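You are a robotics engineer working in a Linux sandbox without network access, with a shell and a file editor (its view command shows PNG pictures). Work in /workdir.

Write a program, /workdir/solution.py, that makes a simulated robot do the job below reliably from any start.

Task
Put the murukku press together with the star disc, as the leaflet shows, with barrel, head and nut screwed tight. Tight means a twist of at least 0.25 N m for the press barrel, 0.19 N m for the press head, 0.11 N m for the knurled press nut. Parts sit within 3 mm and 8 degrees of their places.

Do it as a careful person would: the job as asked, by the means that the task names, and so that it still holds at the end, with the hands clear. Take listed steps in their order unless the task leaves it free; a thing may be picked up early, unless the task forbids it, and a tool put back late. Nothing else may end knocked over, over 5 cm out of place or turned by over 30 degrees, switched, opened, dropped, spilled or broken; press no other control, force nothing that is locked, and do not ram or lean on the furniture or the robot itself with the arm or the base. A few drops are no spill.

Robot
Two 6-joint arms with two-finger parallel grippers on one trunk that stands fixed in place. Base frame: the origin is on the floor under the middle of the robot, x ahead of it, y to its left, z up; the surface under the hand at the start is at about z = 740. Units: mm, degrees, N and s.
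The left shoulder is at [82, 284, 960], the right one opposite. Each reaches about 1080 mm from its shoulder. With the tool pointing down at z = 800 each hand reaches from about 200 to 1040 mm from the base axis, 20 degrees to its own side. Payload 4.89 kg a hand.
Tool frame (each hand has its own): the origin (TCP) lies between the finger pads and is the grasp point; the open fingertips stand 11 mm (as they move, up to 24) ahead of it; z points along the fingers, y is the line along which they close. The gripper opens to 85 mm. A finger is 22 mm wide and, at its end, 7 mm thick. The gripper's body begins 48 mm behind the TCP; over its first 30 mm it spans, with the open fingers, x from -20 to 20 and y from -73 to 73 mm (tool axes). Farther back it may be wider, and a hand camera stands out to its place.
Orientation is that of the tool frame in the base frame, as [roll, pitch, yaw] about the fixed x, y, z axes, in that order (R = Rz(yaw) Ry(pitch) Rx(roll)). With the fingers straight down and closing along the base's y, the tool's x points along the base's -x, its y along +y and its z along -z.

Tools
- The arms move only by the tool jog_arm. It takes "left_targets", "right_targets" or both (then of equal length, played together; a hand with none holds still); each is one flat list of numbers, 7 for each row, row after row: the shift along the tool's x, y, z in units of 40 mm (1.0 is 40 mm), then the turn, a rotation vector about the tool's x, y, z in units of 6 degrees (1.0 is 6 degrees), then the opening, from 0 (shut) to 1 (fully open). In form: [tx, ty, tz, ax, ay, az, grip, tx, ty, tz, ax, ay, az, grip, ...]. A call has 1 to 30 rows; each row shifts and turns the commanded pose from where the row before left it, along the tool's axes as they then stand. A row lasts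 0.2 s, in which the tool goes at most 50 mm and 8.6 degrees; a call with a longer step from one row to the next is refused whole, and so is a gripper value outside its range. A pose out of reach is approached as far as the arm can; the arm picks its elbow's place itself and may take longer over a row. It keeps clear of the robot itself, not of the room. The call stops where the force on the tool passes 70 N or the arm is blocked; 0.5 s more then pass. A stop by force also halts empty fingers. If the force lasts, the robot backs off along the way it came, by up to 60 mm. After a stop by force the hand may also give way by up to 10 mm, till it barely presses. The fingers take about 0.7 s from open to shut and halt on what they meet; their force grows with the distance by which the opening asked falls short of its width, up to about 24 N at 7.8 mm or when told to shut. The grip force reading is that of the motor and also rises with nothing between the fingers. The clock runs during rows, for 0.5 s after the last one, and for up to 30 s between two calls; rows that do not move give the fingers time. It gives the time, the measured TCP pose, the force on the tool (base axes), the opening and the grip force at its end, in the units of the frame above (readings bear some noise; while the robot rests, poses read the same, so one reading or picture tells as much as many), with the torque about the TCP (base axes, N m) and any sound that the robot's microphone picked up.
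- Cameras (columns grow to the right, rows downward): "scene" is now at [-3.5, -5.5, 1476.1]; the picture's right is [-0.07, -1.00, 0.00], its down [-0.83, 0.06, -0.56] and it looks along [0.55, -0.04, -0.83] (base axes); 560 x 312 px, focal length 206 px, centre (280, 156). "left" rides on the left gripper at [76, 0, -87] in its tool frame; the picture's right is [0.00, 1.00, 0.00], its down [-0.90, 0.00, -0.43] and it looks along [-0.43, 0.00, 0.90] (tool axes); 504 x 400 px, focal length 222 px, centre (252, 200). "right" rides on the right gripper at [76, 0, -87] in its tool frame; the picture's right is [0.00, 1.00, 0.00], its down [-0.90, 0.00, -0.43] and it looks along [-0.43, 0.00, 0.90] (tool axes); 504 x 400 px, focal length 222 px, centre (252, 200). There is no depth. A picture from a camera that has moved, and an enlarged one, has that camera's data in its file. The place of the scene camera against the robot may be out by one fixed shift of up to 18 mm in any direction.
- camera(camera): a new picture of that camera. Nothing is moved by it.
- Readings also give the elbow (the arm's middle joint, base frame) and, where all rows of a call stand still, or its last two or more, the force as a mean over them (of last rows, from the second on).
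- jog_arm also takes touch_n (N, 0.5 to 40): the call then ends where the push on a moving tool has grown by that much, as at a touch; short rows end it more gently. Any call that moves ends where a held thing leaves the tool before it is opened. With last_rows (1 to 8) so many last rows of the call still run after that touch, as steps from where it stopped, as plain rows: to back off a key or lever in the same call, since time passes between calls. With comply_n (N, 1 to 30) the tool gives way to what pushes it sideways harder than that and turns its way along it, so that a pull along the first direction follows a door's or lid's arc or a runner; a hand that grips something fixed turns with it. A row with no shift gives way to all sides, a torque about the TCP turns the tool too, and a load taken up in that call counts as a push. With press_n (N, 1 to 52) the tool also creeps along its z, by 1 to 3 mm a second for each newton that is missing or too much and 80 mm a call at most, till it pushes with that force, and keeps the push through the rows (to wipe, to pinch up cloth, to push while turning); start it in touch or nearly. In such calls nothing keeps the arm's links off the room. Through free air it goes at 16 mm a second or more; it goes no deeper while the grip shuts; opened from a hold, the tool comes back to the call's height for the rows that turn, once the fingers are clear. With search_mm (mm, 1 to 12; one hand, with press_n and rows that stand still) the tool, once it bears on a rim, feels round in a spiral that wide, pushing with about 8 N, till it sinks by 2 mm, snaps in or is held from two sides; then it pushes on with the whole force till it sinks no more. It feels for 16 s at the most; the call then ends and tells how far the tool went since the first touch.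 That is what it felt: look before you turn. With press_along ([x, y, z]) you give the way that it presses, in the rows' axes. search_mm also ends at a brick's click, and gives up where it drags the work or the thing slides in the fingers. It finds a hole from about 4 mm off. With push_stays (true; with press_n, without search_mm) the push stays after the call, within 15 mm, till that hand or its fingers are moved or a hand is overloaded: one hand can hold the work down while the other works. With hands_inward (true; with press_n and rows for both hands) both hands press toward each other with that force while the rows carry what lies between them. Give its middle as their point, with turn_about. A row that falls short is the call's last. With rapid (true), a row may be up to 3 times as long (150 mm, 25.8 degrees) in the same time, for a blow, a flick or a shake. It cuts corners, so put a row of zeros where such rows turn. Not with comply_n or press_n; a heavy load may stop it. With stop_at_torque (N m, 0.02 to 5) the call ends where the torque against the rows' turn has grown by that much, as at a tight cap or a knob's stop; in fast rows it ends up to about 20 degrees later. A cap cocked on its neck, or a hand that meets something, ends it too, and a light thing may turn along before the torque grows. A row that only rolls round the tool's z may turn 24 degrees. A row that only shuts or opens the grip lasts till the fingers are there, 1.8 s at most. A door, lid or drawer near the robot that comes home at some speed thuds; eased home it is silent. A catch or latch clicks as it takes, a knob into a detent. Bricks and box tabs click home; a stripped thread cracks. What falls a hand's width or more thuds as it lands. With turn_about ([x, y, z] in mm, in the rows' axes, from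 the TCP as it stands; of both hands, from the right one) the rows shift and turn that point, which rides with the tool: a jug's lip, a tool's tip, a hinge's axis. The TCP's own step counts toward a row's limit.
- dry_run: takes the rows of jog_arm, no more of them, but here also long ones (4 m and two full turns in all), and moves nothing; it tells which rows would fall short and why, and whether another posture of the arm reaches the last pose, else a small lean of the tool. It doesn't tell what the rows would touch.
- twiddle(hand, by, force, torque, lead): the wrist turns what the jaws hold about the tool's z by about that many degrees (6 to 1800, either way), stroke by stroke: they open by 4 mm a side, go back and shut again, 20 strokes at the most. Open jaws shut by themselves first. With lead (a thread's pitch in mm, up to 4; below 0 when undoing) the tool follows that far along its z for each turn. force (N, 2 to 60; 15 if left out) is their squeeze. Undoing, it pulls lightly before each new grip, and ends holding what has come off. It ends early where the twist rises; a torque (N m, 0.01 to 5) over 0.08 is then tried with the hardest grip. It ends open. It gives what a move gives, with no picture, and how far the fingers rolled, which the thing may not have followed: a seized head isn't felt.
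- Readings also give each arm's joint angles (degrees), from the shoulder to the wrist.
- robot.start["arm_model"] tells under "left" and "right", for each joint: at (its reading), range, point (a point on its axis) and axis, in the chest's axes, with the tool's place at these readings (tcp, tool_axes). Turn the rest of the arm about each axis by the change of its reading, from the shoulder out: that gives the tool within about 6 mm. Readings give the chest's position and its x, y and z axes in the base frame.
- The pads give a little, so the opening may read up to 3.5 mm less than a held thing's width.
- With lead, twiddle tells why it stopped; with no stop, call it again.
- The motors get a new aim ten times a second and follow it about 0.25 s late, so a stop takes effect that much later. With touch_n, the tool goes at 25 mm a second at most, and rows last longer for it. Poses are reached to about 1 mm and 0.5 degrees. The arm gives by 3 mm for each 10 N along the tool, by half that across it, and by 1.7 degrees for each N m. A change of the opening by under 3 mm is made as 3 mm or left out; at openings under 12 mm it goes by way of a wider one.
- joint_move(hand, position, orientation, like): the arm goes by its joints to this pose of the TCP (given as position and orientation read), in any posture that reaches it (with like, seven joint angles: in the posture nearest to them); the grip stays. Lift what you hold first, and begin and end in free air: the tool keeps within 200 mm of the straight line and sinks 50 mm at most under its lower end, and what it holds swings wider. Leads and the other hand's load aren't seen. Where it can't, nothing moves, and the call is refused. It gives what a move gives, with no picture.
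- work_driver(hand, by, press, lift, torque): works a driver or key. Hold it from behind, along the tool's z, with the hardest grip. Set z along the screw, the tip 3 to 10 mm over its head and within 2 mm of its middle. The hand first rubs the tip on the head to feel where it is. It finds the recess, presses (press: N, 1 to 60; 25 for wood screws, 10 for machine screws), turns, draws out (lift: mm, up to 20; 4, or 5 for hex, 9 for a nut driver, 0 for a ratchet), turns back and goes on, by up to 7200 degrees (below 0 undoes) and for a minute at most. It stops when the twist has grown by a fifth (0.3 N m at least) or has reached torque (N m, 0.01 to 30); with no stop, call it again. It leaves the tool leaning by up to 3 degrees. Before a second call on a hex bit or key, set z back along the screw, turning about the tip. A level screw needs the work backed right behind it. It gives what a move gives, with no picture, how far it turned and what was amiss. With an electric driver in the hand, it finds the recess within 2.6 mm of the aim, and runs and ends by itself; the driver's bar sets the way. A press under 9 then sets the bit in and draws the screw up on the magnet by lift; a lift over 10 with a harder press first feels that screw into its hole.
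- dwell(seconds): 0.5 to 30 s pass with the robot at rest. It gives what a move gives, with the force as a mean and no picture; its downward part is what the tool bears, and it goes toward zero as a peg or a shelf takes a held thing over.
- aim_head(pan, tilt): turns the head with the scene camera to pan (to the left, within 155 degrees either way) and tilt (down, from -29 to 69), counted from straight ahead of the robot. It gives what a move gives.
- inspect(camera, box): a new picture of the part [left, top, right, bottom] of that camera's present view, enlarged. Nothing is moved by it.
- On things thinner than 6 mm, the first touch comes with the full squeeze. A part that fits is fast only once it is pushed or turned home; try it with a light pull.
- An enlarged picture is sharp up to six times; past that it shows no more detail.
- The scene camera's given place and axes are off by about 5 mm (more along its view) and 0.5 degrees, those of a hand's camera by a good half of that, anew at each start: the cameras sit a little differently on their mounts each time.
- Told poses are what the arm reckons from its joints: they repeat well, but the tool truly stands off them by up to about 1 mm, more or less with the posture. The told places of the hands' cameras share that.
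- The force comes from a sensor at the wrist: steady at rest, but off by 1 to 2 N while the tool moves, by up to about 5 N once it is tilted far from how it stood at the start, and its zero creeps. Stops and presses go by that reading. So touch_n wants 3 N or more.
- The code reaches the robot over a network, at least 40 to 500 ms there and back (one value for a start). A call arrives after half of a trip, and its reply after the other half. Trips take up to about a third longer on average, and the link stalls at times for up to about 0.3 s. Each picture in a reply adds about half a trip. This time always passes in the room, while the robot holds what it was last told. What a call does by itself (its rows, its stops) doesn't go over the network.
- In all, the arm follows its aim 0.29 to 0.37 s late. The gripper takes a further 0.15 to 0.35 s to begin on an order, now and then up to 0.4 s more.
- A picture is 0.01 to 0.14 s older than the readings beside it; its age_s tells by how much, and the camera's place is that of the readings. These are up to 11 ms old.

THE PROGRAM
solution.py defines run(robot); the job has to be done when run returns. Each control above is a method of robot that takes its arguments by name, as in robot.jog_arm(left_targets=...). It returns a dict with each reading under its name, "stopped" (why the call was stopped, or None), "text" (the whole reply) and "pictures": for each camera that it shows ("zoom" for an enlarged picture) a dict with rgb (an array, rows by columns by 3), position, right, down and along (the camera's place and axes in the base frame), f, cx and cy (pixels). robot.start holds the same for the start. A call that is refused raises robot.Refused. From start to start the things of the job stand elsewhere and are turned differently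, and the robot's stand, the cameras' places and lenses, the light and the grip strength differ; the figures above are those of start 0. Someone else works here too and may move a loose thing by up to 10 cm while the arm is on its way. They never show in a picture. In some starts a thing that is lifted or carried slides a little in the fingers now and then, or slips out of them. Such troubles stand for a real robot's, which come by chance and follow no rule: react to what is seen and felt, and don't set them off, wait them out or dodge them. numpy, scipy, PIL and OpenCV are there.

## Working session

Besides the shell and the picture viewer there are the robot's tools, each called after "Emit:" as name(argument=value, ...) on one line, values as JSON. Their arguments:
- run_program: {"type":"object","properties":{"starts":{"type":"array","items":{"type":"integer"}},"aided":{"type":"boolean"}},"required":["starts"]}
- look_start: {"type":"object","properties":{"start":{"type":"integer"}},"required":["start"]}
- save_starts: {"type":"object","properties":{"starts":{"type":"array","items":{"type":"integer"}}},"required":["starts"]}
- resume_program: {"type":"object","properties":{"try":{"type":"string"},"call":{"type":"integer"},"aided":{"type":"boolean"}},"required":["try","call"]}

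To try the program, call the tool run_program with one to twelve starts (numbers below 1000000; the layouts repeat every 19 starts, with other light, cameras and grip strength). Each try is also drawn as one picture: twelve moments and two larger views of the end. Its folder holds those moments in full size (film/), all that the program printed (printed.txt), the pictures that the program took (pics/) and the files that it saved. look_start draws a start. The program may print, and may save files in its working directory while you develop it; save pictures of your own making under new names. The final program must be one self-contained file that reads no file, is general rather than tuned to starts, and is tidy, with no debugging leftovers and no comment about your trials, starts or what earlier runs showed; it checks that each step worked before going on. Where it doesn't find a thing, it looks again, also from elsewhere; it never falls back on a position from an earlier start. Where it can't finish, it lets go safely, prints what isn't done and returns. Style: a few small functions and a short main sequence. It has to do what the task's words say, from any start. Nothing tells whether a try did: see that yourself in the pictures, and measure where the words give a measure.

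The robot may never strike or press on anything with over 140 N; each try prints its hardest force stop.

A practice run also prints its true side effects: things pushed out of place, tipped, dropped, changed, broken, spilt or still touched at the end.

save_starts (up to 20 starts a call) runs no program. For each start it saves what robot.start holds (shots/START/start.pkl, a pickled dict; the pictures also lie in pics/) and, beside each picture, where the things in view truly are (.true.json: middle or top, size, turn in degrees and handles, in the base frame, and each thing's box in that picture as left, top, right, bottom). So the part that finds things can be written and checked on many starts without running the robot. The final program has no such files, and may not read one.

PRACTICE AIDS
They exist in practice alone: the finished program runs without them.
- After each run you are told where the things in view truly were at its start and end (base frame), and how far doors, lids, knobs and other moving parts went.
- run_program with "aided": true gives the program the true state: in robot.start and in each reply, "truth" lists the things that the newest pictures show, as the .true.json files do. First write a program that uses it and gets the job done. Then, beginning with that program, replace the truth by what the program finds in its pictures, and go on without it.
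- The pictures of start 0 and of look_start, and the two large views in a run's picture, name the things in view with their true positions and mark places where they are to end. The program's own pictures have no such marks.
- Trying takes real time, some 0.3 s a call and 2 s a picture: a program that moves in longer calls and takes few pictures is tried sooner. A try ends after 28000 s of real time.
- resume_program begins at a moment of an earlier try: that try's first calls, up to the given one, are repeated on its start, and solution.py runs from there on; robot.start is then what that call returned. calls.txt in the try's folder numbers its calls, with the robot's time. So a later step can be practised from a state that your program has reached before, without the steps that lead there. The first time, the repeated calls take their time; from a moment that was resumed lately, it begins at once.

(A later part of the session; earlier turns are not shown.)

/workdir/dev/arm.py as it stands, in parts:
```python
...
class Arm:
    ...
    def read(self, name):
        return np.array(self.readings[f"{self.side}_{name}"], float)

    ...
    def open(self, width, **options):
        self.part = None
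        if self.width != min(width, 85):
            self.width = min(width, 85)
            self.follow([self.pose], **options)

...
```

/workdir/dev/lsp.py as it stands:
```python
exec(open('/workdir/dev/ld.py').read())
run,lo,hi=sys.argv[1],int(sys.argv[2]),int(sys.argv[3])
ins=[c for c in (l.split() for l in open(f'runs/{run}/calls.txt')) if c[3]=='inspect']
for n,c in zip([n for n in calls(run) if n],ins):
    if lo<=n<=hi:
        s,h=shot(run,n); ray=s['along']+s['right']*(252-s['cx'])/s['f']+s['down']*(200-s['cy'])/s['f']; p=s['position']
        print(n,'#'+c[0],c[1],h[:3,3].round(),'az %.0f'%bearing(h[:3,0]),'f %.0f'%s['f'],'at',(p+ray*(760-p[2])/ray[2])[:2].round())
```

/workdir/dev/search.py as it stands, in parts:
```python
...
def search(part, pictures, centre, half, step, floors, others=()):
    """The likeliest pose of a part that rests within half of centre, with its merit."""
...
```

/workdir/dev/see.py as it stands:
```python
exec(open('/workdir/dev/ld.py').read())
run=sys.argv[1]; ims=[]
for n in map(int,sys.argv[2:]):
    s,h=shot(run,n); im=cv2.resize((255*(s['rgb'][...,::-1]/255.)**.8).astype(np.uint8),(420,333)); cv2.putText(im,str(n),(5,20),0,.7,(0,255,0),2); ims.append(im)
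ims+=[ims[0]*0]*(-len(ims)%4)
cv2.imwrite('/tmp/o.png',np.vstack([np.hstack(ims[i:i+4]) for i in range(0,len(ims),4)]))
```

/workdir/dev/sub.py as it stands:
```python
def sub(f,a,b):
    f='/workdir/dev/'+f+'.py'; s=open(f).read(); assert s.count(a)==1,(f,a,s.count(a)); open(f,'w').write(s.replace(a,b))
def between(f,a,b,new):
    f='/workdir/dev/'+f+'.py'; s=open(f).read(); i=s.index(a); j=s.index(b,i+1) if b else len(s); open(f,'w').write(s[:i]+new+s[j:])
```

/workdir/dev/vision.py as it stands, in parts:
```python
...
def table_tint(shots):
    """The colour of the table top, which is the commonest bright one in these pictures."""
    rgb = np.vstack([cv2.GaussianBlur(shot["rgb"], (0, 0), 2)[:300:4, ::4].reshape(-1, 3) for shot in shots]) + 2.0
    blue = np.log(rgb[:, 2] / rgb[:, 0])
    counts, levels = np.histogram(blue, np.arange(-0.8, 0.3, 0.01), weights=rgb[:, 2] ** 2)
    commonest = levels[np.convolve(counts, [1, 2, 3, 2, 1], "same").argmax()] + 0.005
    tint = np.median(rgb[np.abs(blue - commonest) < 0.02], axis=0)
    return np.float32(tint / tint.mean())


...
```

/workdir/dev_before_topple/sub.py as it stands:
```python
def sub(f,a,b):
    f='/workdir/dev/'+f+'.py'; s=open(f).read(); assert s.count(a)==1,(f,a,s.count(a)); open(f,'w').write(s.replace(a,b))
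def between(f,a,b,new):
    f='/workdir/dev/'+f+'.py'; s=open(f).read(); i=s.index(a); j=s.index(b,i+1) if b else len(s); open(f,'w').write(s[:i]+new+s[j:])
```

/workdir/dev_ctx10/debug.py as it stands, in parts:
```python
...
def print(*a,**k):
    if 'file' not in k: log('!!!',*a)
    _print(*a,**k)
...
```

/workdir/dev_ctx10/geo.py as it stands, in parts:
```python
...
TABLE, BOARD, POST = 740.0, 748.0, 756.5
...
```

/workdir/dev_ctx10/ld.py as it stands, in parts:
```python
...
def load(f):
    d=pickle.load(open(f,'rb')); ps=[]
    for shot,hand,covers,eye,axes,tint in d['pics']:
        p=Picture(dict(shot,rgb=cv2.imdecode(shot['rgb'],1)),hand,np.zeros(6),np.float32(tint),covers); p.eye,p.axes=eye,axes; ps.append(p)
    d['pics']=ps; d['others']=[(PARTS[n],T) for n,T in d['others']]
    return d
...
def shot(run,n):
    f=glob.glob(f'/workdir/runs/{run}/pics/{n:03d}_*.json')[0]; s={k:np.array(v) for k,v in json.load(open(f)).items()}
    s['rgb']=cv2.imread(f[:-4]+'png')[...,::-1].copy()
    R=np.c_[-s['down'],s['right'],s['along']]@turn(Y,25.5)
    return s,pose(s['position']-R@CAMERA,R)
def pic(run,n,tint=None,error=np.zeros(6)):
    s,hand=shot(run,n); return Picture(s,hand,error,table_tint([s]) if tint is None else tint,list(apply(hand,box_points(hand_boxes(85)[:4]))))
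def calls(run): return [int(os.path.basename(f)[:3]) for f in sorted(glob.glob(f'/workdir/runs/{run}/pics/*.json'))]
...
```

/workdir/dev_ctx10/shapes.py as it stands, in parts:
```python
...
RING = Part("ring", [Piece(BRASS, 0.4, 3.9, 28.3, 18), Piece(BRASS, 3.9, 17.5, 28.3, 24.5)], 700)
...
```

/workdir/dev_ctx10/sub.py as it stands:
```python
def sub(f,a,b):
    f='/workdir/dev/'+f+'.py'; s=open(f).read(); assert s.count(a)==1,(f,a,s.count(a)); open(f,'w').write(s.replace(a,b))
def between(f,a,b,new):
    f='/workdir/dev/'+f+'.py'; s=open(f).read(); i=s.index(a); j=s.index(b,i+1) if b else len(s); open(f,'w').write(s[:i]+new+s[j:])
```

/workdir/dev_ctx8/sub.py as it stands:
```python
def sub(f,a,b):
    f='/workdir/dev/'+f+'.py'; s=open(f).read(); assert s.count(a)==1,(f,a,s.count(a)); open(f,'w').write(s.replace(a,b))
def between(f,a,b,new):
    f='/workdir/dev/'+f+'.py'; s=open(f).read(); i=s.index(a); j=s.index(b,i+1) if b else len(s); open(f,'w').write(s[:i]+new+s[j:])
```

View /workdir/runs/064_start102/film.png

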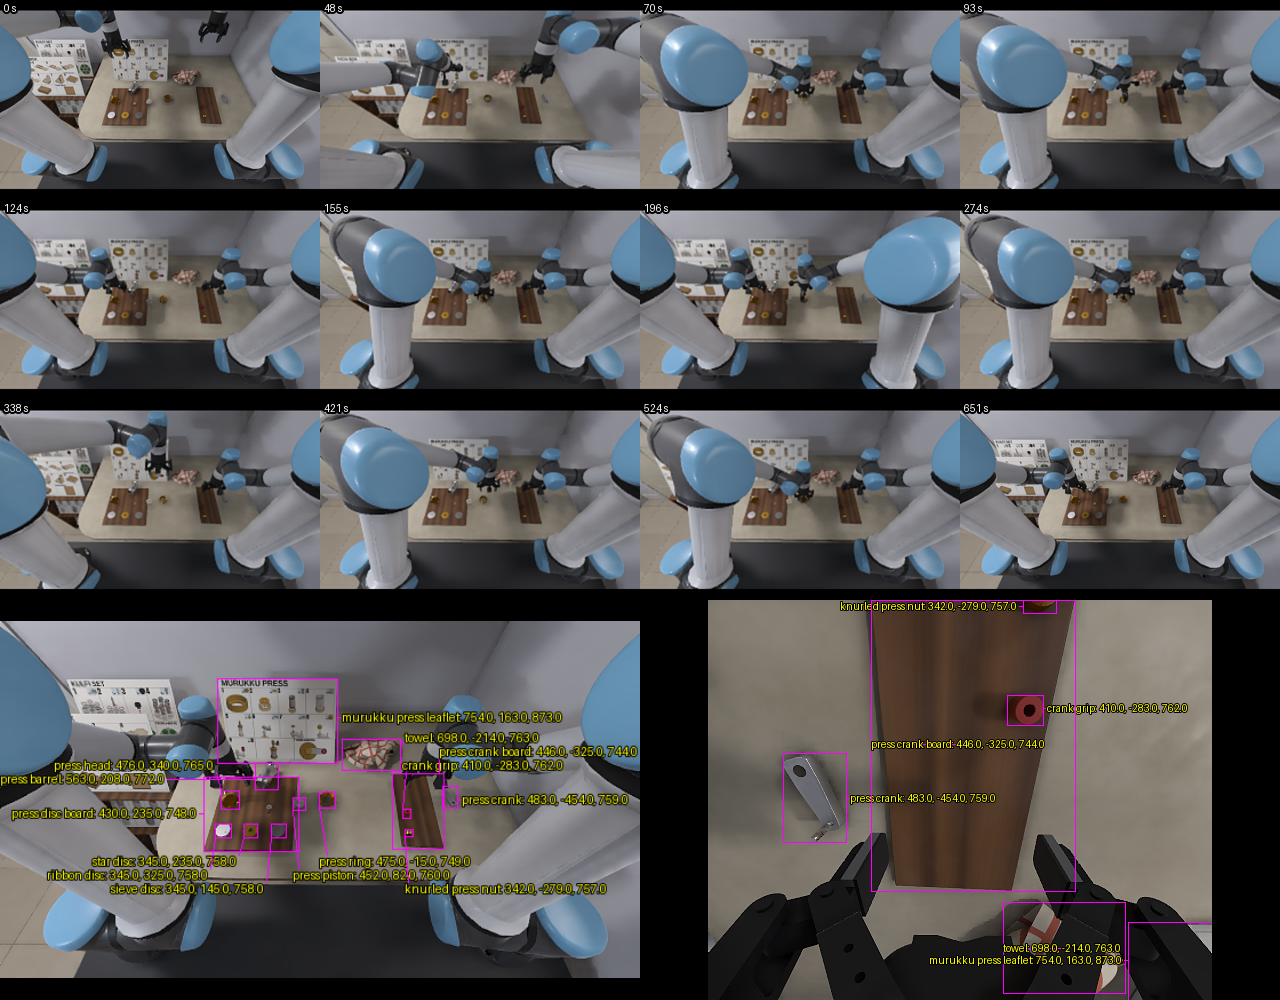

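```bash
cd /workdir && python dev/lsp.py 064_start102 50 130 2>&1 | head -30; cat dev/ld.py; cat dev/arm.py
```

```text
68 #59 80.3 [480. -17. 801.] az -170 f 570 at [473. -18.]
71 #61 81.8 [487. -66. 840.] az -170 f 704 at [475. -21.]
73 #63 85.4 [481. -17. 801.] az 100 f 573 at [480. -10.]
76 #65 86.9 [530.  -9. 840.] az 100 f 704 at [483. -12.]
79 #67 92.7 [479. -18. 800.] az -80 f 570 at [480. -24.]
81 #69 94.2 [429. -26. 841.] az -80 f 700 at [477. -23.]
86 #73 104.6 [474. -16. 800.] az 170 f 570 at [469. -16.]
88 #75 106.1 [467. -66. 841.] az 170 f 705 at [469. -19.]
91 #77 109.4 [475. -18. 800.] az -100 f 570 at [473. -24.]
93 #79 111.0 [425. -10. 841.] az -100 f 704 at [471. -23.]
96 #81 116.6 [477. -17. 800.] az 80 f 571 at [478. -11.]
98 #83 118.1 [526. -25. 841.] az 80 f 704 at [480. -13.]
105 #89 126.8 [499.  13. 975.] az 180 f 368 at [475. -17.]
107 #91 128.2 [501. -47. 976.] az -180 f 369 at [474. -21.]
112 #95 131.0 [501. -46. 830.] az 180 f 222 at [499. -46.]
113 #96 131.2 [501. -46. 830.] az 180 f 674 at [474. -19.]
115 #98 132.7 [499.  14. 831.] az -180 f 222 at [498.  13.]
116 #99 132.8 [499.  13. 831.] az -180 f 678 at [474. -15.]
124 #106 138.1 [475. -17. 801.] az -180 f 762 at [472. -18.]
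import pickle,sys,glob,numpy as np,cv2
src=''.join(open(f'/workdir/dev/{f}.py').read() for f in 'geo shapes vision search arm bench hands steps'.split())
exec(src)
np.set_printoptions(precision=1, suppress=True, linewidth=200)
PARTS={p.name:p for p in [*LOOSE,LEAFLET]}
def load(f):
    d=pickle.load(open(f,'rb')); ps=[]
    for shot,hand,covers,eye,axes,tint in d['pics']:
        p=Picture(dict(shot,rgb=cv2.imdecode(shot['rgb'],1)),hand,np.zeros(6),np.float32(tint),covers); p.eye,p.axes=eye,axes; ps.append(p)
    d['pics']=ps; d['others']=[(PARTS[n],T) for n,T in d['others']]
    return d
import json,os
LAY=pickle.load(open('/workdir/dev/layouts.pkl','rb'))
def shot(run,n):
    f=glob.glob(f'/workdir/runs/{run}/pics/{n:03d}_*.json')[0]; s={k:np.array(v) for k,v in json.load(open(f)).items()}
    s['rgb']=cv2.imread(f[:-4]+'png')[...,::-1].copy()
    R=np.c_[-s['down'],s['right'],s['along']]@turn(Y,25.5)
    return s,pose(s['position']-R@CAMERA,R)
def pic(run,n,tint=None,error=np.zeros(6)):
    s,hand=shot(run,n); return Picture(s,hand,error,table_tint([s]) if tint is None else tint,list(apply(hand,box_points(hand_boxes(85)[:4]))))
def calls(run): return [int(os.path.basename(f)[:3]) for f in sorted(glob.glob(f'/workdir/runs/{run}/pics/*.json'))]
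def survey_views(run):
    ns=[n for n in calls(run) if n][:16]; out=[]
    for part in (ns[:8],ns[8:]):
        t=table_tint([shot(run,n)[0] for n in part]); out.append([pic(run,n,t) for n in part])
    return out
def wide_of(run,p):
    for n in calls(run):
        j=json.load(open(glob.glob(f'/workdir/runs/{run}/pics/{n:03d}_*.json')[0]))
        if n and j['f']<240 and np.abs(np.array(j['position'])-p.shot['position']).max()<.15:
            q=pic(run,n,np.float32((p.shot['rgb']/(p.rgb+1e-6)).reshape(-1,3).max(0))); q.eye,q.axes=p.eye,p.axes; return q


# ---------------------------------------------------------------- the arms

def hand_boxes(width):
    """The hand as boxes in the tool's axes (low and high corner, mirrored in y), from the fingertips back."""
    tip, half = fingertip(width), width / 2
    return np.array([[(-11, half, tip - 37), (11, half + 7, tip)], [(-11, half, tip - 37), (11, half + 13, tip - 6)],
                     [(-16, half, -60), (16, half + 31, tip - 36)], [(-20, 0, -100), (20, 70, -48)],
                     [(20, 0, -116), (97, 21, -81)], [(-55, 0, -122), (37, 15, -82)], [(-38, 0, -290), (38, 38, -100)]])


def box_points(boxes, count=2):
    """A grid of points in each of these boxes and in their mirror images."""
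    return np.array([box(*np.linspace(low, high, count).T) * [1, side, 1] for low, high in boxes for side in (1, -1)])


def between(a, b, roll, share):
    """The pose at this share of the way from a to b, the wrist rolling by roll degrees in all."""
    swing = rotvec(a[:3, :3].T @ b[:3, :3] @ turn(UP, -roll))
    return pose(a[:3, 3] + share * (b - a)[:3, 3], a[:3, :3] @ turn(swing * share) @ turn(UP, roll * share))


def route(a, b, roll, stations, step):
    """Poses from a to b, one for each row, through stations (share of the way, height)."""
    span = np.linalg.norm((b - a)[:2, 3])
    angle = abs(roll) + np.linalg.norm(rotvec(a[:3, :3].T @ b[:3, :3] @ turn(UP, -roll)))
    poses = []
    for first, last in zip(stations, stations[1:]):
        share, rise = np.abs(np.subtract(last, first))
        rows = int(np.ceil(max(np.hypot(share * span, rise) / step, share * angle / 8.3)))
        for share, height in np.linspace(first, last, rows + 1)[1:]:
            poses.append(between(a, b, roll, share))
            poses[-1][2, 3] = height
    return poses


def stations(a, b, lifts):
    """Up from a, across, and down to b, by these two lifts; the height changes near the higher end."""
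    first, last = lifts + [a[2, 3], b[2, 3]]
    near, far = np.minimum(np.array([130, 260]) / (np.linalg.norm((b - a)[:2, 3]) + 1), 1)
    bends = (near, far) if first > last else (1 - far, 1 - near)
    return [(0, a[2, 3]), (0, first), (bends[0], first), (bends[1], last), (1, last), (1, b[2, 3])]


def gaps(points, boxes, T):
    """How far each point, and lastly the boards, lie from a hand made of these boxes."""
    local = apply(np.linalg.inv(T), points)
    local[:, 1] = np.abs(local[:, 1])
    beyond = np.maximum(boxes[:, :1] - local, local - boxes[:, 1:])
    distances = np.linalg.norm(np.maximum(beyond, 0), axis=2) + np.minimum(beyond.max(2), 0)
    return np.r_[distances.min(0), apply(T, box_points(boxes[2:]))[..., 2].min() - BOARD]


def back(T, distance):
    """A hand's pose drawn back along its fingers."""
    return T @ pose(-distance * UP)


class Arm:
    """One arm with its gripper and camera, and the part that it carries."""

    def __init__(self, robot, readings, side):
        self.robot, self.readings, self.side, self.sign = robot, readings, side, 1 if side == "left" else -1
        self.model = {key: np.array(value, float) for key, value in robot.start["arm_model"][side].items()}
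        self.sense = np.sign(self.model["axis"][6] @ self.model["tool_axes"][2])
        self.width, self.error, self.tint = 85.0, np.zeros(6), np.ones(3, np.float32)
        self.part = self.in_hand = self.taken_at = None

    def call(self, name, **arguments):
        try:
            reply = getattr(self.robot, name)(**arguments)
        except self.robot.Refused as refusal:
            raise Trouble(f"{name} was refused: {refusal}") from refusal
        self.readings.update(reply)
        return reply

    def rest(self):
        """Wait a moment for fresh readings."""
        self.call("dwell", seconds=0.7)
        return self

    def read(self, name):
        return np.array(self.readings[f"{self.side}_{name}"], float)

    @property
    def pose(self):
        return pose(self.read("position"), Rotation.from_euler("xyz", self.read("orientation"), True).as_matrix())

    def links(self, angles):
        """The joints' places and axes, and the tool's pose, at these joint angles."""
        T, points, axes = pose(self.readings["chest position"]), [], []
        for point, axis, change in zip(self.model["point"], self.model["axis"], angles - self.model["at"]):
            points.append(apply(T, point))
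            axes.append(T[:3, :3] @ axis)
            T = T @ pose(point, turn(axis, change)) @ pose(-point)
        return np.array(points), np.array(axes), T @ pose(self.model["tcp"], self.model["tool_axes"].T)

    def solve(self, goal):
        """Joint angles for a pose, or None where it is out of reach or folds the arm onto the robot."""
        angles = np.array([0, 15, 0, 90, 105, 90, 0.0])
        for _ in range(25):
            points, axes, T = self.links(angles)
            error = np.r_[(goal - T)[:3, 3] / 300, (goal - T)[:3, 2]]
            if np.abs(error).max() < 1e-3:
                angles[6] = self.sense * bearing(goal[:3, 0] @ T[:3, :2])
                low, high = self.model["range"].T
                free = 20 < angles[3] < 157.5 and points[5, 0] > 110
                return angles if free and np.all((1.02 * angles >= low) & (1.02 * angles <= high)) else None
            J = np.c_[np.cross(axes, T[:3, 3] - points) / 300, np.cross(axes, T[:3, 2])][:6].T
            step = np.degrees(np.linalg.solve(J.T @ J + 1e-3 * np.eye(6), J.T @ error))
            angles[:6] += step * min(1, 20 / np.abs(step).max())
        return None

    def wrist_gap(self, points, T):
        """How far the forearm and the wrist stay from these points and from the boards, with the hand at T."""
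        angles = self.solve(T)
        if angles is None:
            return np.inf
        elbow, first, second = self.links(angles)[0][3:6]
        third = back(T, 242)[:3, 3]
        ends = (elbow + first) / 2, 1.2 * first - 0.2 * second, 1.3 * second - 0.3 * third
        axes = np.linspace(ends, (first, second, third), 7).reshape(-1, 3)
        return min(np.linalg.norm(points[:, None] - axes, axis=2).min(), axes[:, 2].min() - BOARD - 20) - 55

    def boxes(self):
        """The hand as boxes, with one more round each piece of the part that it carries."""
        boxes = list(hand_boxes(self.read("opening")))
        for piece in self.part.pieces if self.part else ():
            points = apply(self.in_hand, piece.points)
            points[:, 1] = np.abs(points[:, 1])
            boxes.append([points.min(0) * [1, 0, 1], points.max(0)])
        return np.array(boxes)

    def roll_to(self, angle):
        """The roll about the tool's z that brings the last joint to this angle."""
        return self.sense * (angle - self.read("joint angles")[6])

    def targets(self, poses):
        """The rows that lead through these poses, split into calls."""
        steps = [np.linalg.inv(a) @ b for a, b in zip([self.pose, *poses], poses)]
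        rows = np.round([[*step[:3, 3] / 40, *rotvec(step[:3, :3]) / 6, self.width / 85] for step in steps], 6)
        return [{f"{self.side}_targets": rows[first:first + 30].ravel().tolist()} for first in range(0, len(rows), 30)]

    def reaches(self, goal):
        angles = self.solve(goal)
        if angles is None:
            return False
        poses = [between(self.pose, goal, self.roll_to(angles[6]), share) for share in np.linspace(0.2, 1, 5)]
        return "no clear posture" not in self.call("dry_run", **self.targets(poses)[0])["text"]

    def follow(self, poses, **options):
        """Go through these poses, one in each row; returns why the arm stopped early, if it did."""
        for targets in self.targets(poses):
            stopped = self.call("jog_arm", **targets, **options)["stopped"]
            if self.part and (self.read("opening") < 8 or "left the tool" in (stopped or "")):
                raise Trouble(f"the {self.part.name} slipped out of the fingers")
            if stopped and not options:
                raise Trouble(f"the {self.side} arm was stopped: {stopped}")
            if stopped:
                return stopped
        return None

    def go(self, goal, step=40, **options):
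        """Go straight to a pose nearby."""
        start = self.pose
        return self.follow(route(start, goal, 0, [(0, start[2, 3]), (1, goal[2, 3])], step), **options)

    def swing(self, point, axis, degrees, rate, **options):
        """Turn the hand about a line, by rate degrees in a row."""
        start, angles = self.pose, np.linspace(0, degrees, int(np.ceil(abs(degrees) / rate)) + 1)[1:]
        return self.follow([pose(point, turn(axis, angle)) @ pose(-point) @ start for angle in angles], **options)

    def roll(self, degrees, rate, **options):
        return self.swing(self.pose[:3, 3], self.pose[:3, 2], degrees, rate, **options)

    def open(self, width, **options):
        self.part = None
        if self.width != min(width, 85):
            self.width = min(width, 85)
            self.follow([self.pose], **options)

    def grip(self, width, **options):
        self.open(0, **options)
        if not -5 < self.read("opening") - width < 2.5:
            raise Trouble(f"the {self.side} hand closed to {self.read('opening'):.0f} mm instead of {width:.0f} mm")

    def twist(self, point):
        """The torque on the hand about the upright line through a point, in N m."""
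        return (self.read("ft_torque") + np.cross(self.read("position") - point, self.read("contact_force")) / 1000)[2]

    def shoot(self, window):
        return self.call("inspect", camera=self.side, box=[int(edge) for edge in window])["pictures"]["zoom"]

    def picture(self, shot, hand=None, hidden=()):
        hand = self.pose if hand is None else hand
        fingers = box_points(hand_boxes(self.read("opening"))[:4])
        return Picture(shot, hand, self.error, self.tint, [*apply(hand, fingers), *hidden])

    def close_up(self, point, radius, hidden=()):
        """An enlarged picture of what lies within radius of a point."""
        view = turn(Y, 25.5) @ (apply(np.linalg.inv(self.pose), point) - CAMERA - self.error[:3])
        middle = np.clip(FRAME / 2 + FOCAL * np.array([view[1], -view[0]]) / view[2], 30, FRAME - 30)
        half = FRAME / FRAME[1] * max(FOCAL * radius / view[2], 34)
        window = [*np.maximum(middle - half, 0), *np.minimum(middle + half, FRAME)]
        return self.picture(self.shoot(window), hidden=hidden)
```

```bash
cd /workdir && python dev/see.py 064_start102 68 71 86 88 91 93 96 98 15 16 20 23 && cat > /tmp/t.py <<'E'
exec(open('/workdir/dev/ld.py').read())
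run='064_start102'
ns=[n for n in calls(run) if n][:16]
for side,part,nums in (('L',ns[:8],[68,71,73,76,79,81]),('R',ns[8:],[86,88,91,93,96,98])):
    t=table_tint([shot(run,n)[0] for n in part]); print(side,np.round(t*100))
    ps=[pic(run,n,t) for n in nums]
    for p in ps:
        sc,T=search(RING,[p],np.array([475,-15,TABLE]),18,2,[TABLE]); print(round(sc,2), None if T is None else T[:3,3], np.round(p.colours[0].mean(),3))
E
python /tmp/t.py
```

```text
L [106. 100.  94.]
0.71 [480.1 -18.7 740.9] 0.119
0.71 [480.4 -18.7 740.6] 0.121
0.65 [474.8 -21.9 741.2] 0.119
0.64 [474.3 -22.4 741. ] 0.123
0.58 [476.5 -12.8 741. ] 0.115
0.67 [477.1 -12.8 740.7] 0.116
R [ 88.  96. 116.]
0 None 0.098
0 None 0.103
0 None 0.1
0 None 0.103
0 None 0.1
0 None 0.103
```

View /tmp/o.png

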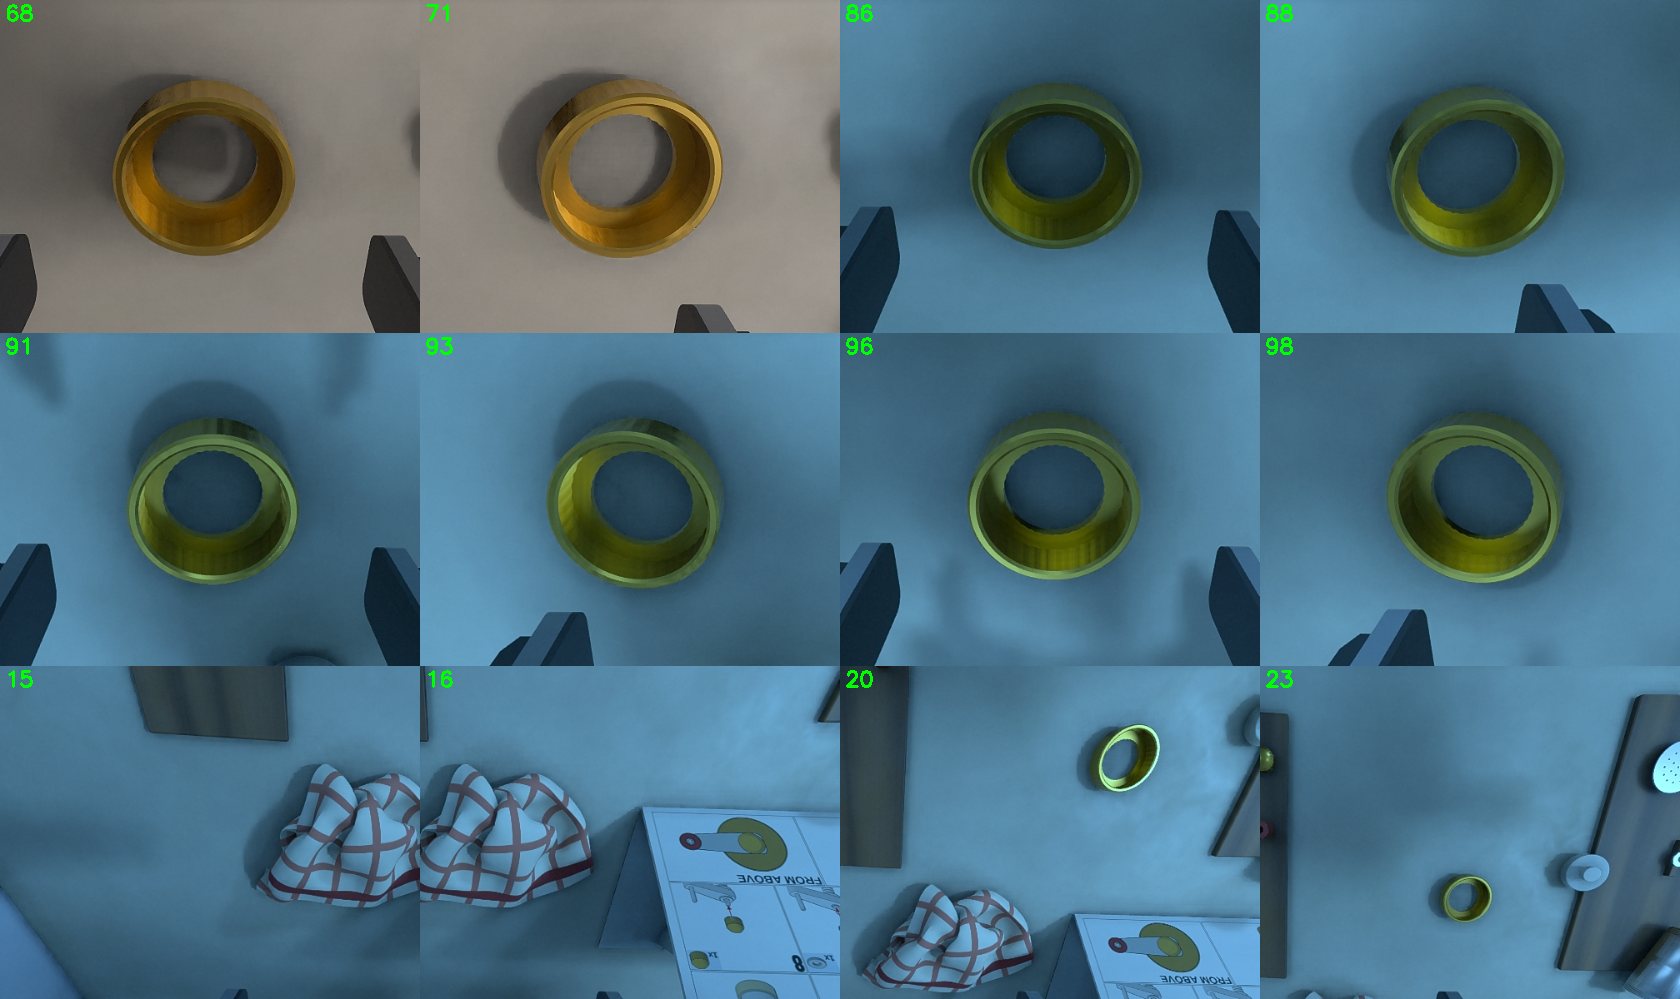

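```bash
cd /workdir && ls shots | wc -l; ls shots | sort -n | tr '\n' ' '; python - <<'E'
exec(open('dev/sub.py').read())
sub('vision','np.arange(-0.8, 0.3, 0.01)','np.arange(-2, 2, 0.01)')
E
python /tmp/t.py
```

```text
19
0 1 2 3 4 5 6 7 8 9 10 11 12 13 14 15 16 17 18 L [106. 100.  94.]
0.71 [480.1 -18.7 740.9] 0.119
0.71 [480.4 -18.7 740.6] 0.121
0.65 [474.8 -21.9 741.2] 0.119
0.64 [474.3 -22.4 741. ] 0.123
0.58 [476.5 -12.8 741. ] 0.115
0.67 [477.1 -12.8 740.7] 0.116
R [ 59. 105. 136.]
0.36 [479.3 -15.3 733.8] 0.102
0.28 [480.3 -15.2 733.5] 0.107
0.17 [474.5 -12.8 733.2] 0.104
0.35 [474.4 -13.5 733.4] 0.106
0.22 [477.1 -20.6 733.2] 0.104
0.2 [476.9 -20.5 733.3] 0.107
```

Emit:
save_starts(starts=[5000,5001,5002,5003,5004,5005,5006,5007,5008,5009,5010,5011,5012,5013,5014,5015,5016,5017,5018,5019])

```text
shots/5000: start.pkl, pics/000_scene.true.json, pics/000_right.true.json, pics/000_left.true.json
shots/5001: start.pkl, pics/000_scene.true.json, pics/000_right.true.json, pics/000_left.true.json
shots/5002: start.pkl, pics/000_scene.true.json, pics/000_right.true.json, pics/000_left.true.json
shots/5003: start.pkl, pics/000_scene.true.json, pics/000_right.true.json, pics/000_left.true.json
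shots/5004: start.pkl, pics/000_scene.true.json, pics/000_right.true.json, pics/000_left.true.json
shots/5005: start.pkl, pics/000_scene.true.json, pics/000_right.true.json, pics/000_left.true.json
shots/5006: start.pkl, pics/000_scene.true.json, pics/000_right.true.json, pics/000_left.true.json
shots/5007: start.pkl, pics/000_scene.true.json, pics/000_right.true.json, pics/000_left.true.json
shots/5008: start.pkl, pics/000_scene.true.json, pics/000_right.true.json, pics/000_left.true.json
shots/5009: start.pkl, pics/000_scene.true.json, pics/000_right.true.json, pics/000_left.true.json
shots/5010: start.pkl, pics/000_scene.true.json, pics/000_right.true.json, pics/000_left.true.json
shots/5011: start.pkl, pics/000_scene.true.json, pics/000_right.true.json, pics/000_left.true.json
shots/5012: start.pkl, pics/000_scene.true.json, pics/000_right.true.json, pics/000_left.true.json
shots/5013: start.pkl, pics/000_scene.true.json, pics/000_right.true.json, pics/000_left.true.json
shots/5014: start.pkl, pics/000_scene.true.json, pics/000_right.true.json, pics/000_left.true.json
shots/5015: start.pkl, pics/000_scene.true.json, pics/000_right.true.json, pics/000_left.true.json
shots/5016: start.pkl, pics/000_scene.true.json, pics/000_right.true.json, pics/000_left.true.json
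shots/5017: start.pkl, pics/000_scene.true.json, pics/000_right.true.json, pics/000_left.true.json
shots/5018: start.pkl, pics/000_scene.true.json, pics/000_right.true.json, pics/000_left.true.json
shots/5019: start.pkl, pics/000_scene.true.json, pics/000_right.true.json, pics/000_left.true.json
```

```bash
cd /workdir && cat > dev/masks.py <<'E'
exec(open('/workdir/dev/ld.py').read())
run=sys.argv[1]; ns=[n for n in calls(run) if n][:16]
t=table_tint([shot(run,n)[0] for n in (ns[:8] if sys.argv[2]=='L' else ns[8:])]); print(t*100)
cols=[]
for n in map(int,sys.argv[3:]):
    p=pic(run,n,t)
    a=np.clip(p.rgb[...,::-1],0,255).astype(np.uint8)
    m=(255*np.dstack([p.colours[2],p.colours[0],np.maximum(p.colours[1],p.colours[0])])).astype(np.uint8)
    cols.append(np.vstack([cv2.resize(x,(420,333)) for x in (a,m)]))
cols+=[cols[0]*0]*(-len(cols)%4)
cv2.imwrite('/tmp/o.png',np.vstack([np.hstack(cols[i:i+4]) for i in range(0,len(cols),4)]))
E
python dev/masks.py 064_start102 R 86 91 96 98 19 20 22 23
```

```text
[ 59.1 105.2 135.7]
```

View /tmp/o.png

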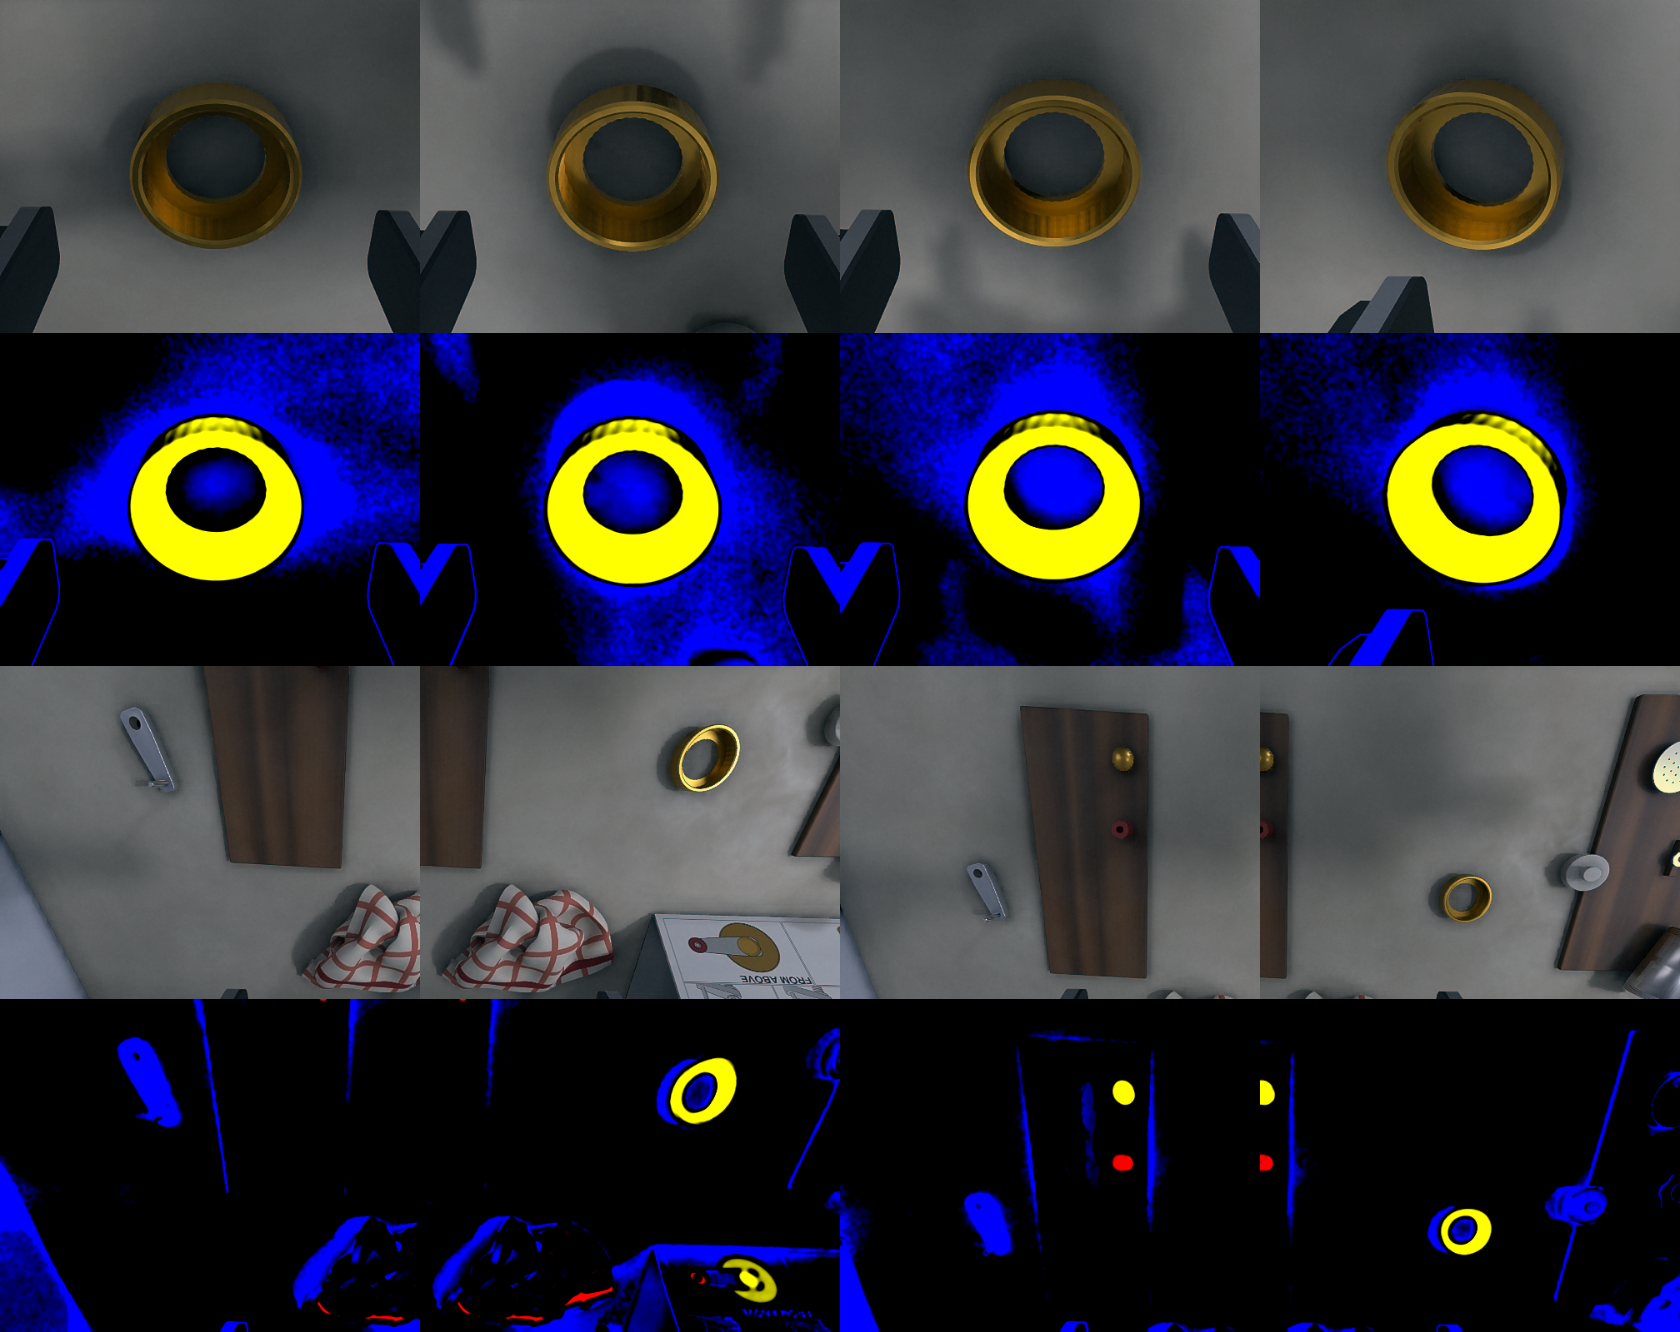

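Emit:
save_starts(starts=[5020,5021,5022,5023,5024,5025,5026,5027,5028,5029,5030,5031,5032,5033,5034,5035,5036,5037,5038,5039])

```text
shots/5020: start.pkl, pics/000_scene.true.json, pics/000_right.true.json, pics/000_left.true.json
shots/5021: start.pkl, pics/000_scene.true.json, pics/000_right.true.json, pics/000_left.true.json
shots/5022: start.pkl, pics/000_scene.true.json, pics/000_right.true.json, pics/000_left.true.json
shots/5023: start.pkl, pics/000_scene.true.json, pics/000_right.true.json, pics/000_left.true.json
shots/5024: start.pkl, pics/000_scene.true.json, pics/000_right.true.json, pics/000_left.true.json
shots/5025: start.pkl, pics/000_scene.true.json, pics/000_right.true.json, pics/000_left.true.json
shots/5026: start.pkl, pics/000_scene.true.json, pics/000_right.true.json, pics/000_left.true.json
shots/5027: start.pkl, pics/000_scene.true.json, pics/000_right.true.json, pics/000_left.true.json
shots/5028: start.pkl, pics/000_scene.true.json, pics/000_right.true.json, pics/000_left.true.json
shots/5029: start.pkl, pics/000_scene.true.json, pics/000_right.true.json, pics/000_left.true.json
shots/5030: start.pkl, pics/000_scene.true.json, pics/000_right.true.json, pics/000_left.true.json
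shots/5031: start.pkl, pics/000_scene.true.json, pics/000_right.true.json, pics/000_left.true.json
shots/5032: start.pkl, pics/000_scene.true.json, pics/000_right.true.json, pics/000_left.true.json
shots/5033: start.pkl, pics/000_scene.true.json, pics/000_right.true.json, pics/000_left.true.json
shots/5034: start.pkl, pics/000_scene.true.json, pics/000_right.true.json, pics/000_left.true.json
shots/5035: start.pkl, pics/000_scene.true.json, pics/000_right.true.json, pics/000_left.true.json
shots/5036: start.pkl, pics/000_scene.true.json, pics/000_right.true.json, pics/000_left.true.json
shots/5037: start.pkl, pics/000_scene.true.json, pics/000_right.true.json, pics/000_left.true.json
shots/5038: start.pkl, pics/000_scene.true.json, pics/000_right.true.json, pics/000_left.true.json
shots/5039: start.pkl, pics/000_scene.true.json, pics/000_right.true.json, pics/000_left.true.json
```

Emit:
save_starts(starts=[5040,5041,5042,5043,5044,5045,5046,5047,5048,5049,5050,5051,5052,5053,5054,5055,5056,5057,5058,5059])

```text
shots/5040: start.pkl, pics/000_scene.true.json, pics/000_right.true.json, pics/000_left.true.json
shots/5041: start.pkl, pics/000_scene.true.json, pics/000_right.true.json, pics/000_left.true.json
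shots/5042: start.pkl, pics/000_scene.true.json, pics/000_right.true.json, pics/000_left.true.json
shots/5043: start.pkl, pics/000_scene.true.json, pics/000_right.true.json, pics/000_left.true.json
shots/5044: start.pkl, pics/000_scene.true.json, pics/000_right.true.json, pics/000_left.true.json
shots/5045: start.pkl, pics/000_scene.true.json, pics/000_right.true.json, pics/000_left.true.json
shots/5046: start.pkl, pics/000_scene.true.json, pics/000_right.true.json, pics/000_left.true.json
shots/5047: start.pkl, pics/000_scene.true.json, pics/000_right.true.json, pics/000_left.true.json
shots/5048: start.pkl, pics/000_scene.true.json, pics/000_right.true.json, pics/000_left.true.json
shots/5049: start.pkl, pics/000_scene.true.json, pics/000_right.true.json, pics/000_left.true.json
shots/5050: start.pkl, pics/000_scene.true.json, pics/000_right.true.json, pics/000_left.true.json
shots/5051: start.pkl, pics/000_scene.true.json, pics/000_right.true.json, pics/000_left.true.json
shots/5052: start.pkl, pics/000_scene.true.json, pics/000_right.true.json, pics/000_left.true.json
shots/5053: start.pkl, pics/000_scene.true.json, pics/000_right.true.json, pics/000_left.true.json
shots/5054: start.pkl, pics/000_scene.true.json, pics/000_right.true.json, pics/000_left.true.json
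shots/5055: start.pkl, pics/000_scene.true.json, pics/000_right.true.json, pics/000_left.true.json
shots/5056: start.pkl, pics/000_scene.true.json, pics/000_right.true.json, pics/000_left.true.json
shots/5057: start.pkl, pics/000_scene.true.json, pics/000_right.true.json, pics/000_left.true.json
shots/5058: start.pkl, pics/000_scene.true.json, pics/000_right.true.json, pics/000_left.true.json
shots/5059: start.pkl, pics/000_scene.true.json, pics/000_right.true.json, pics/000_left.true.json
```

Emit:
save_starts(starts=[5060,5061,5062,5063,5064,5065,5066,5067,5068,5069,5070,5071,5072,5073,5074,5075,5076,5077,5078,5079])

```text
shots/5060: start.pkl, pics/000_scene.true.json, pics/000_right.true.json, pics/000_left.true.json
shots/5061: start.pkl, pics/000_scene.true.json, pics/000_right.true.json, pics/000_left.true.json
shots/5062: start.pkl, pics/000_scene.true.json, pics/000_right.true.json, pics/000_left.true.json
shots/5063: start.pkl, pics/000_scene.true.json, pics/000_right.true.json, pics/000_left.true.json
shots/5064: start.pkl, pics/000_scene.true.json, pics/000_right.true.json, pics/000_left.true.json
shots/5065: start.pkl, pics/000_scene.true.json, pics/000_right.true.json, pics/000_left.true.json
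shots/5066: start.pkl, pics/000_scene.true.json, pics/000_right.true.json, pics/000_left.true.json
shots/5067: start.pkl, pics/000_scene.true.json, pics/000_right.true.json, pics/000_left.true.json
shots/5068: start.pkl, pics/000_scene.true.json, pics/000_right.true.json, pics/000_left.true.json
shots/5069: start.pkl, pics/000_scene.true.json, pics/000_right.true.json, pics/000_left.true.json
shots/5070: start.pkl, pics/000_scene.true.json, pics/000_right.true.json, pics/000_left.true.json
shots/5071: start.pkl, pics/000_scene.true.json, pics/000_right.true.json, pics/000_left.true.json
shots/5072: start.pkl, pics/000_scene.true.json, pics/000_right.true.json, pics/000_left.true.json
shots/5073: start.pkl, pics/000_scene.true.json, pics/000_right.true.json, pics/000_left.true.json
shots/5074: start.pkl, pics/000_scene.true.json, pics/000_right.true.json, pics/000_left.true.json
shots/5075: start.pkl, pics/000_scene.true.json, pics/000_right.true.json, pics/000_left.true.json
shots/5076: start.pkl, pics/000_scene.true.json, pics/000_right.true.json, pics/000_left.true.json
shots/5077: start.pkl, pics/000_scene.true.json, pics/000_right.true.json, pics/000_left.true.json
shots/5078: start.pkl, pics/000_scene.true.json, pics/000_right.true.json, pics/000_left.true.json
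shots/5079: start.pkl, pics/000_scene.true.json, pics/000_right.true.json, pics/000_left.true.json
```

Emit:
save_starts(starts=[5080,5081,5082,5083,5084,5085,5086,5087,5088,5089,5090,5091,5092,5093,5094,5095,5096,5097,5098,5099])

```text
shots/5080: start.pkl, pics/000_scene.true.json, pics/000_right.true.json, pics/000_left.true.json
shots/5081: start.pkl, pics/000_scene.true.json, pics/000_right.true.json, pics/000_left.true.json
shots/5082: start.pkl, pics/000_scene.true.json, pics/000_right.true.json, pics/000_left.true.json
shots/5083: start.pkl, pics/000_scene.true.json, pics/000_right.true.json, pics/000_left.true.json
shots/5084: start.pkl, pics/000_scene.true.json, pics/000_right.true.json, pics/000_left.true.json
shots/5085: start.pkl, pics/000_scene.true.json, pics/000_right.true.json, pics/000_left.true.json
shots/5086: start.pkl, pics/000_scene.true.json, pics/000_right.true.json, pics/000_left.true.json
shots/5087: start.pkl, pics/000_scene.true.json, pics/000_right.true.json, pics/000_left.true.json
shots/5088: start.pkl, pics/000_scene.true.json, pics/000_right.true.json, pics/000_left.true.json
shots/5089: start.pkl, pics/000_scene.true.json, pics/000_right.true.json, pics/000_left.true.json
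shots/5090: start.pkl, pics/000_scene.true.json, pics/000_right.true.json, pics/000_left.true.json
shots/5091: start.pkl, pics/000_scene.true.json, pics/000_right.true.json, pics/000_left.true.json
shots/5092: start.pkl, pics/000_scene.true.json, pics/000_right.true.json, pics/000_left.true.json
shots/5093: start.pkl, pics/000_scene.true.json, pics/000_right.true.json, pics/000_left.true.json
shots/5094: start.pkl, pics/000_scene.true.json, pics/000_right.true.json, pics/000_left.true.json
shots/5095: start.pkl, pics/000_scene.true.json, pics/000_right.true.json, pics/000_left.true.json
shots/5096: start.pkl, pics/000_scene.true.json, pics/000_right.true.json, pics/000_left.true.json
shots/5097: start.pkl, pics/000_scene.true.json, pics/000_right.true.json, pics/000_left.true.json
shots/5098: start.pkl, pics/000_scene.true.json, pics/000_right.true.json, pics/000_left.true.json
shots/5099: start.pkl, pics/000_scene.true.json, pics/000_right.true.json, pics/000_left.true.json
```

```bash
cd /workdir && cat > dev/casts.py <<'E'
exec(open('/workdir/dev/ld.py').read())
import re
rows={}
for d in glob.glob('/workdir/shots/*')+glob.glob('/workdir/runs/*_start*'):
    k=int(re.findall(r'\d+',os.path.basename(d))[-1]) if 'shots' in d else int(re.findall(r'start(\d+)',d)[0])
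    for side in ('left','right'):
        f=f'{d}/pics/000_{side}.png'
        if (k,side) in rows or not os.path.exists(f): continue
        if 'shots' in d: rgb=pickle.load(open(d+'/start.pkl','rb'))['pictures'][side]['rgb']
        else: rgb=cv2.imread(f)[...,::-1].copy()
        rgb=np.asarray(rgb,np.uint8)
        t=table_tint([dict(rgb=rgb)]); g=rgb[:300].astype(float).mean(2)
        noise=np.median(np.abs(g-cv2.medianBlur(np.float32(g),3)))
        lap=np.percentile(np.abs(cv2.Laplacian(np.log(g+15),-1)),99.5)
        rows[k,side]=(np.log(t[2]/t[0]),np.log(t[1]**2/t[0]/t[2])/2,np.percentile(g,70),(rgb[:300].max(2)>=254).mean()*100,np.mean(np.abs(g-cv2.GaussianBlur(g,(0,0),1)).clip(0,3)),lap,f)
pickle.dump(rows,open('/tmp/casts.pkl','wb'))
print(len(rows))
for i,name in enumerate('blue green bright sat% noise sharp'.split()):
    o=sorted(rows,key=lambda k:rows[k][i]); v=np.array([rows[k][i] for k in o])
    print(name,'pct',' '.join(f'{x:.2f}' for x in np.percentile(v,[5,25,50,75,95])))
    print('   lo',' '.join(f'{k[0]}{k[1][0]}:{rows[k][i]:.2f}' for k in o[:12])); print('   hi',' '.join(f'{k[0]}{k[1][0]}:{rows[k][i]:.2f}' for k in o[::-1][:12]))
E
python dev/casts.py
```

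```text
338
blue pct -0.33 -0.25 -0.20 -0.14 -0.05
   lo 58r:-0.48 59r:-0.41 68l:-0.38 91l:-0.37 70r:-0.37 5034r:-0.37 5069l:-0.36 88r:-0.36 100r:-0.36 5046r:-0.36 5083l:-0.35 6l:-0.35
   hi 102r:0.82 11l:0.05 5023l:0.04 1l:-0.01 5005l:-0.01 5028l:-0.01 65l:-0.01 5074l:-0.02 75r:-0.03 5015l:-0.03 5070l:-0.03 5064l:-0.03
green pct -0.01 0.01 0.02 0.03 0.05
   lo 5070l:-0.04 5045l:-0.03 11l:-0.03 5023l:-0.02 73l:-0.02 5074l:-0.02 5066l:-0.02 5093l:-0.02 5043l:-0.02 86l:-0.02 94l:-0.02 5076l:-0.02
   hi 102r:0.16 79r:0.07 5034r:0.06 5032l:0.06 5048r:0.06 90r:0.06 5081r:0.06 75r:0.05 5065l:0.05 5034l:0.05 2l:0.05 5062l:0.05
bright pct 83.33 96.67 108.67 124.61 145.00
   lo 3r:69.67 82r:72.00 5099r:75.00 54r:75.00 5066r:76.67 11r:77.00 5060r:77.33 86r:78.33 5048r:79.00 75r:79.00 5096r:81.33 8r:81.67
   hi 5007l:171.67 102l:171.00 5074l:163.33 5003l:161.33 5001l:156.33 5080l:154.67 76l:154.33 98l:154.33 5028l:154.00 5014l:152.67 0l:149.00 64l:148.00
sat% pct 0.00 0.00 0.00 0.04 0.16
   lo 3r:0.00 5092r:0.00 5058r:0.00 5030r:0.00 5048r:0.00 5018r:0.00 5090r:0.00 5002r:0.00 5083r:0.00 5050r:0.00 5080r:0.00 5008l:0.00
   hi 102r:1.74 89r:0.71 5012r:0.66 100r:0.54 5084r:0.49 87r:0.42 5068r:0.42 81r:0.38 5049r:0.37 5078r:0.36 97l:0.35 5040r:0.33
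noise pct 0.73 0.92 1.07 1.30 1.51
   lo 72r:0.56 5049r:0.67 66r:0.67 5088r:0.68 5037r:0.68 5095r:0.68 5020r:0.69 53r:0.70 16r:0.70 5018r:0.71 5060r:0.72 14r:0.72
   hi 5006l:1.63 5046l:1.61 5l:1.59 5081l:1.58 67l:1.57 93l:1.57 88l:1.57 78l:1.56 99l:1.55 5030l:1.55 5077l:1.54 62l:1.53
sharp pct 0.37 0.56 0.78 1.12 2.17
   lo 10r:0.27 91r:0.29 5087r:0.31 5047r:0.31 5056l:0.32 5095r:0.32 5014l:0.32 5054r:0.32 90r:0.32 5076l:0.32 5021r:0.32 5096r:0.34
   hi 5081l:3.12 5099l:3.03 65l:2.93 102l:2.76 5051l:2.75 69l:2.67 83l:2.51 5l:2.41 5096l:2.40 5092l:2.38 5019r:2.33 5089l:2.30
```

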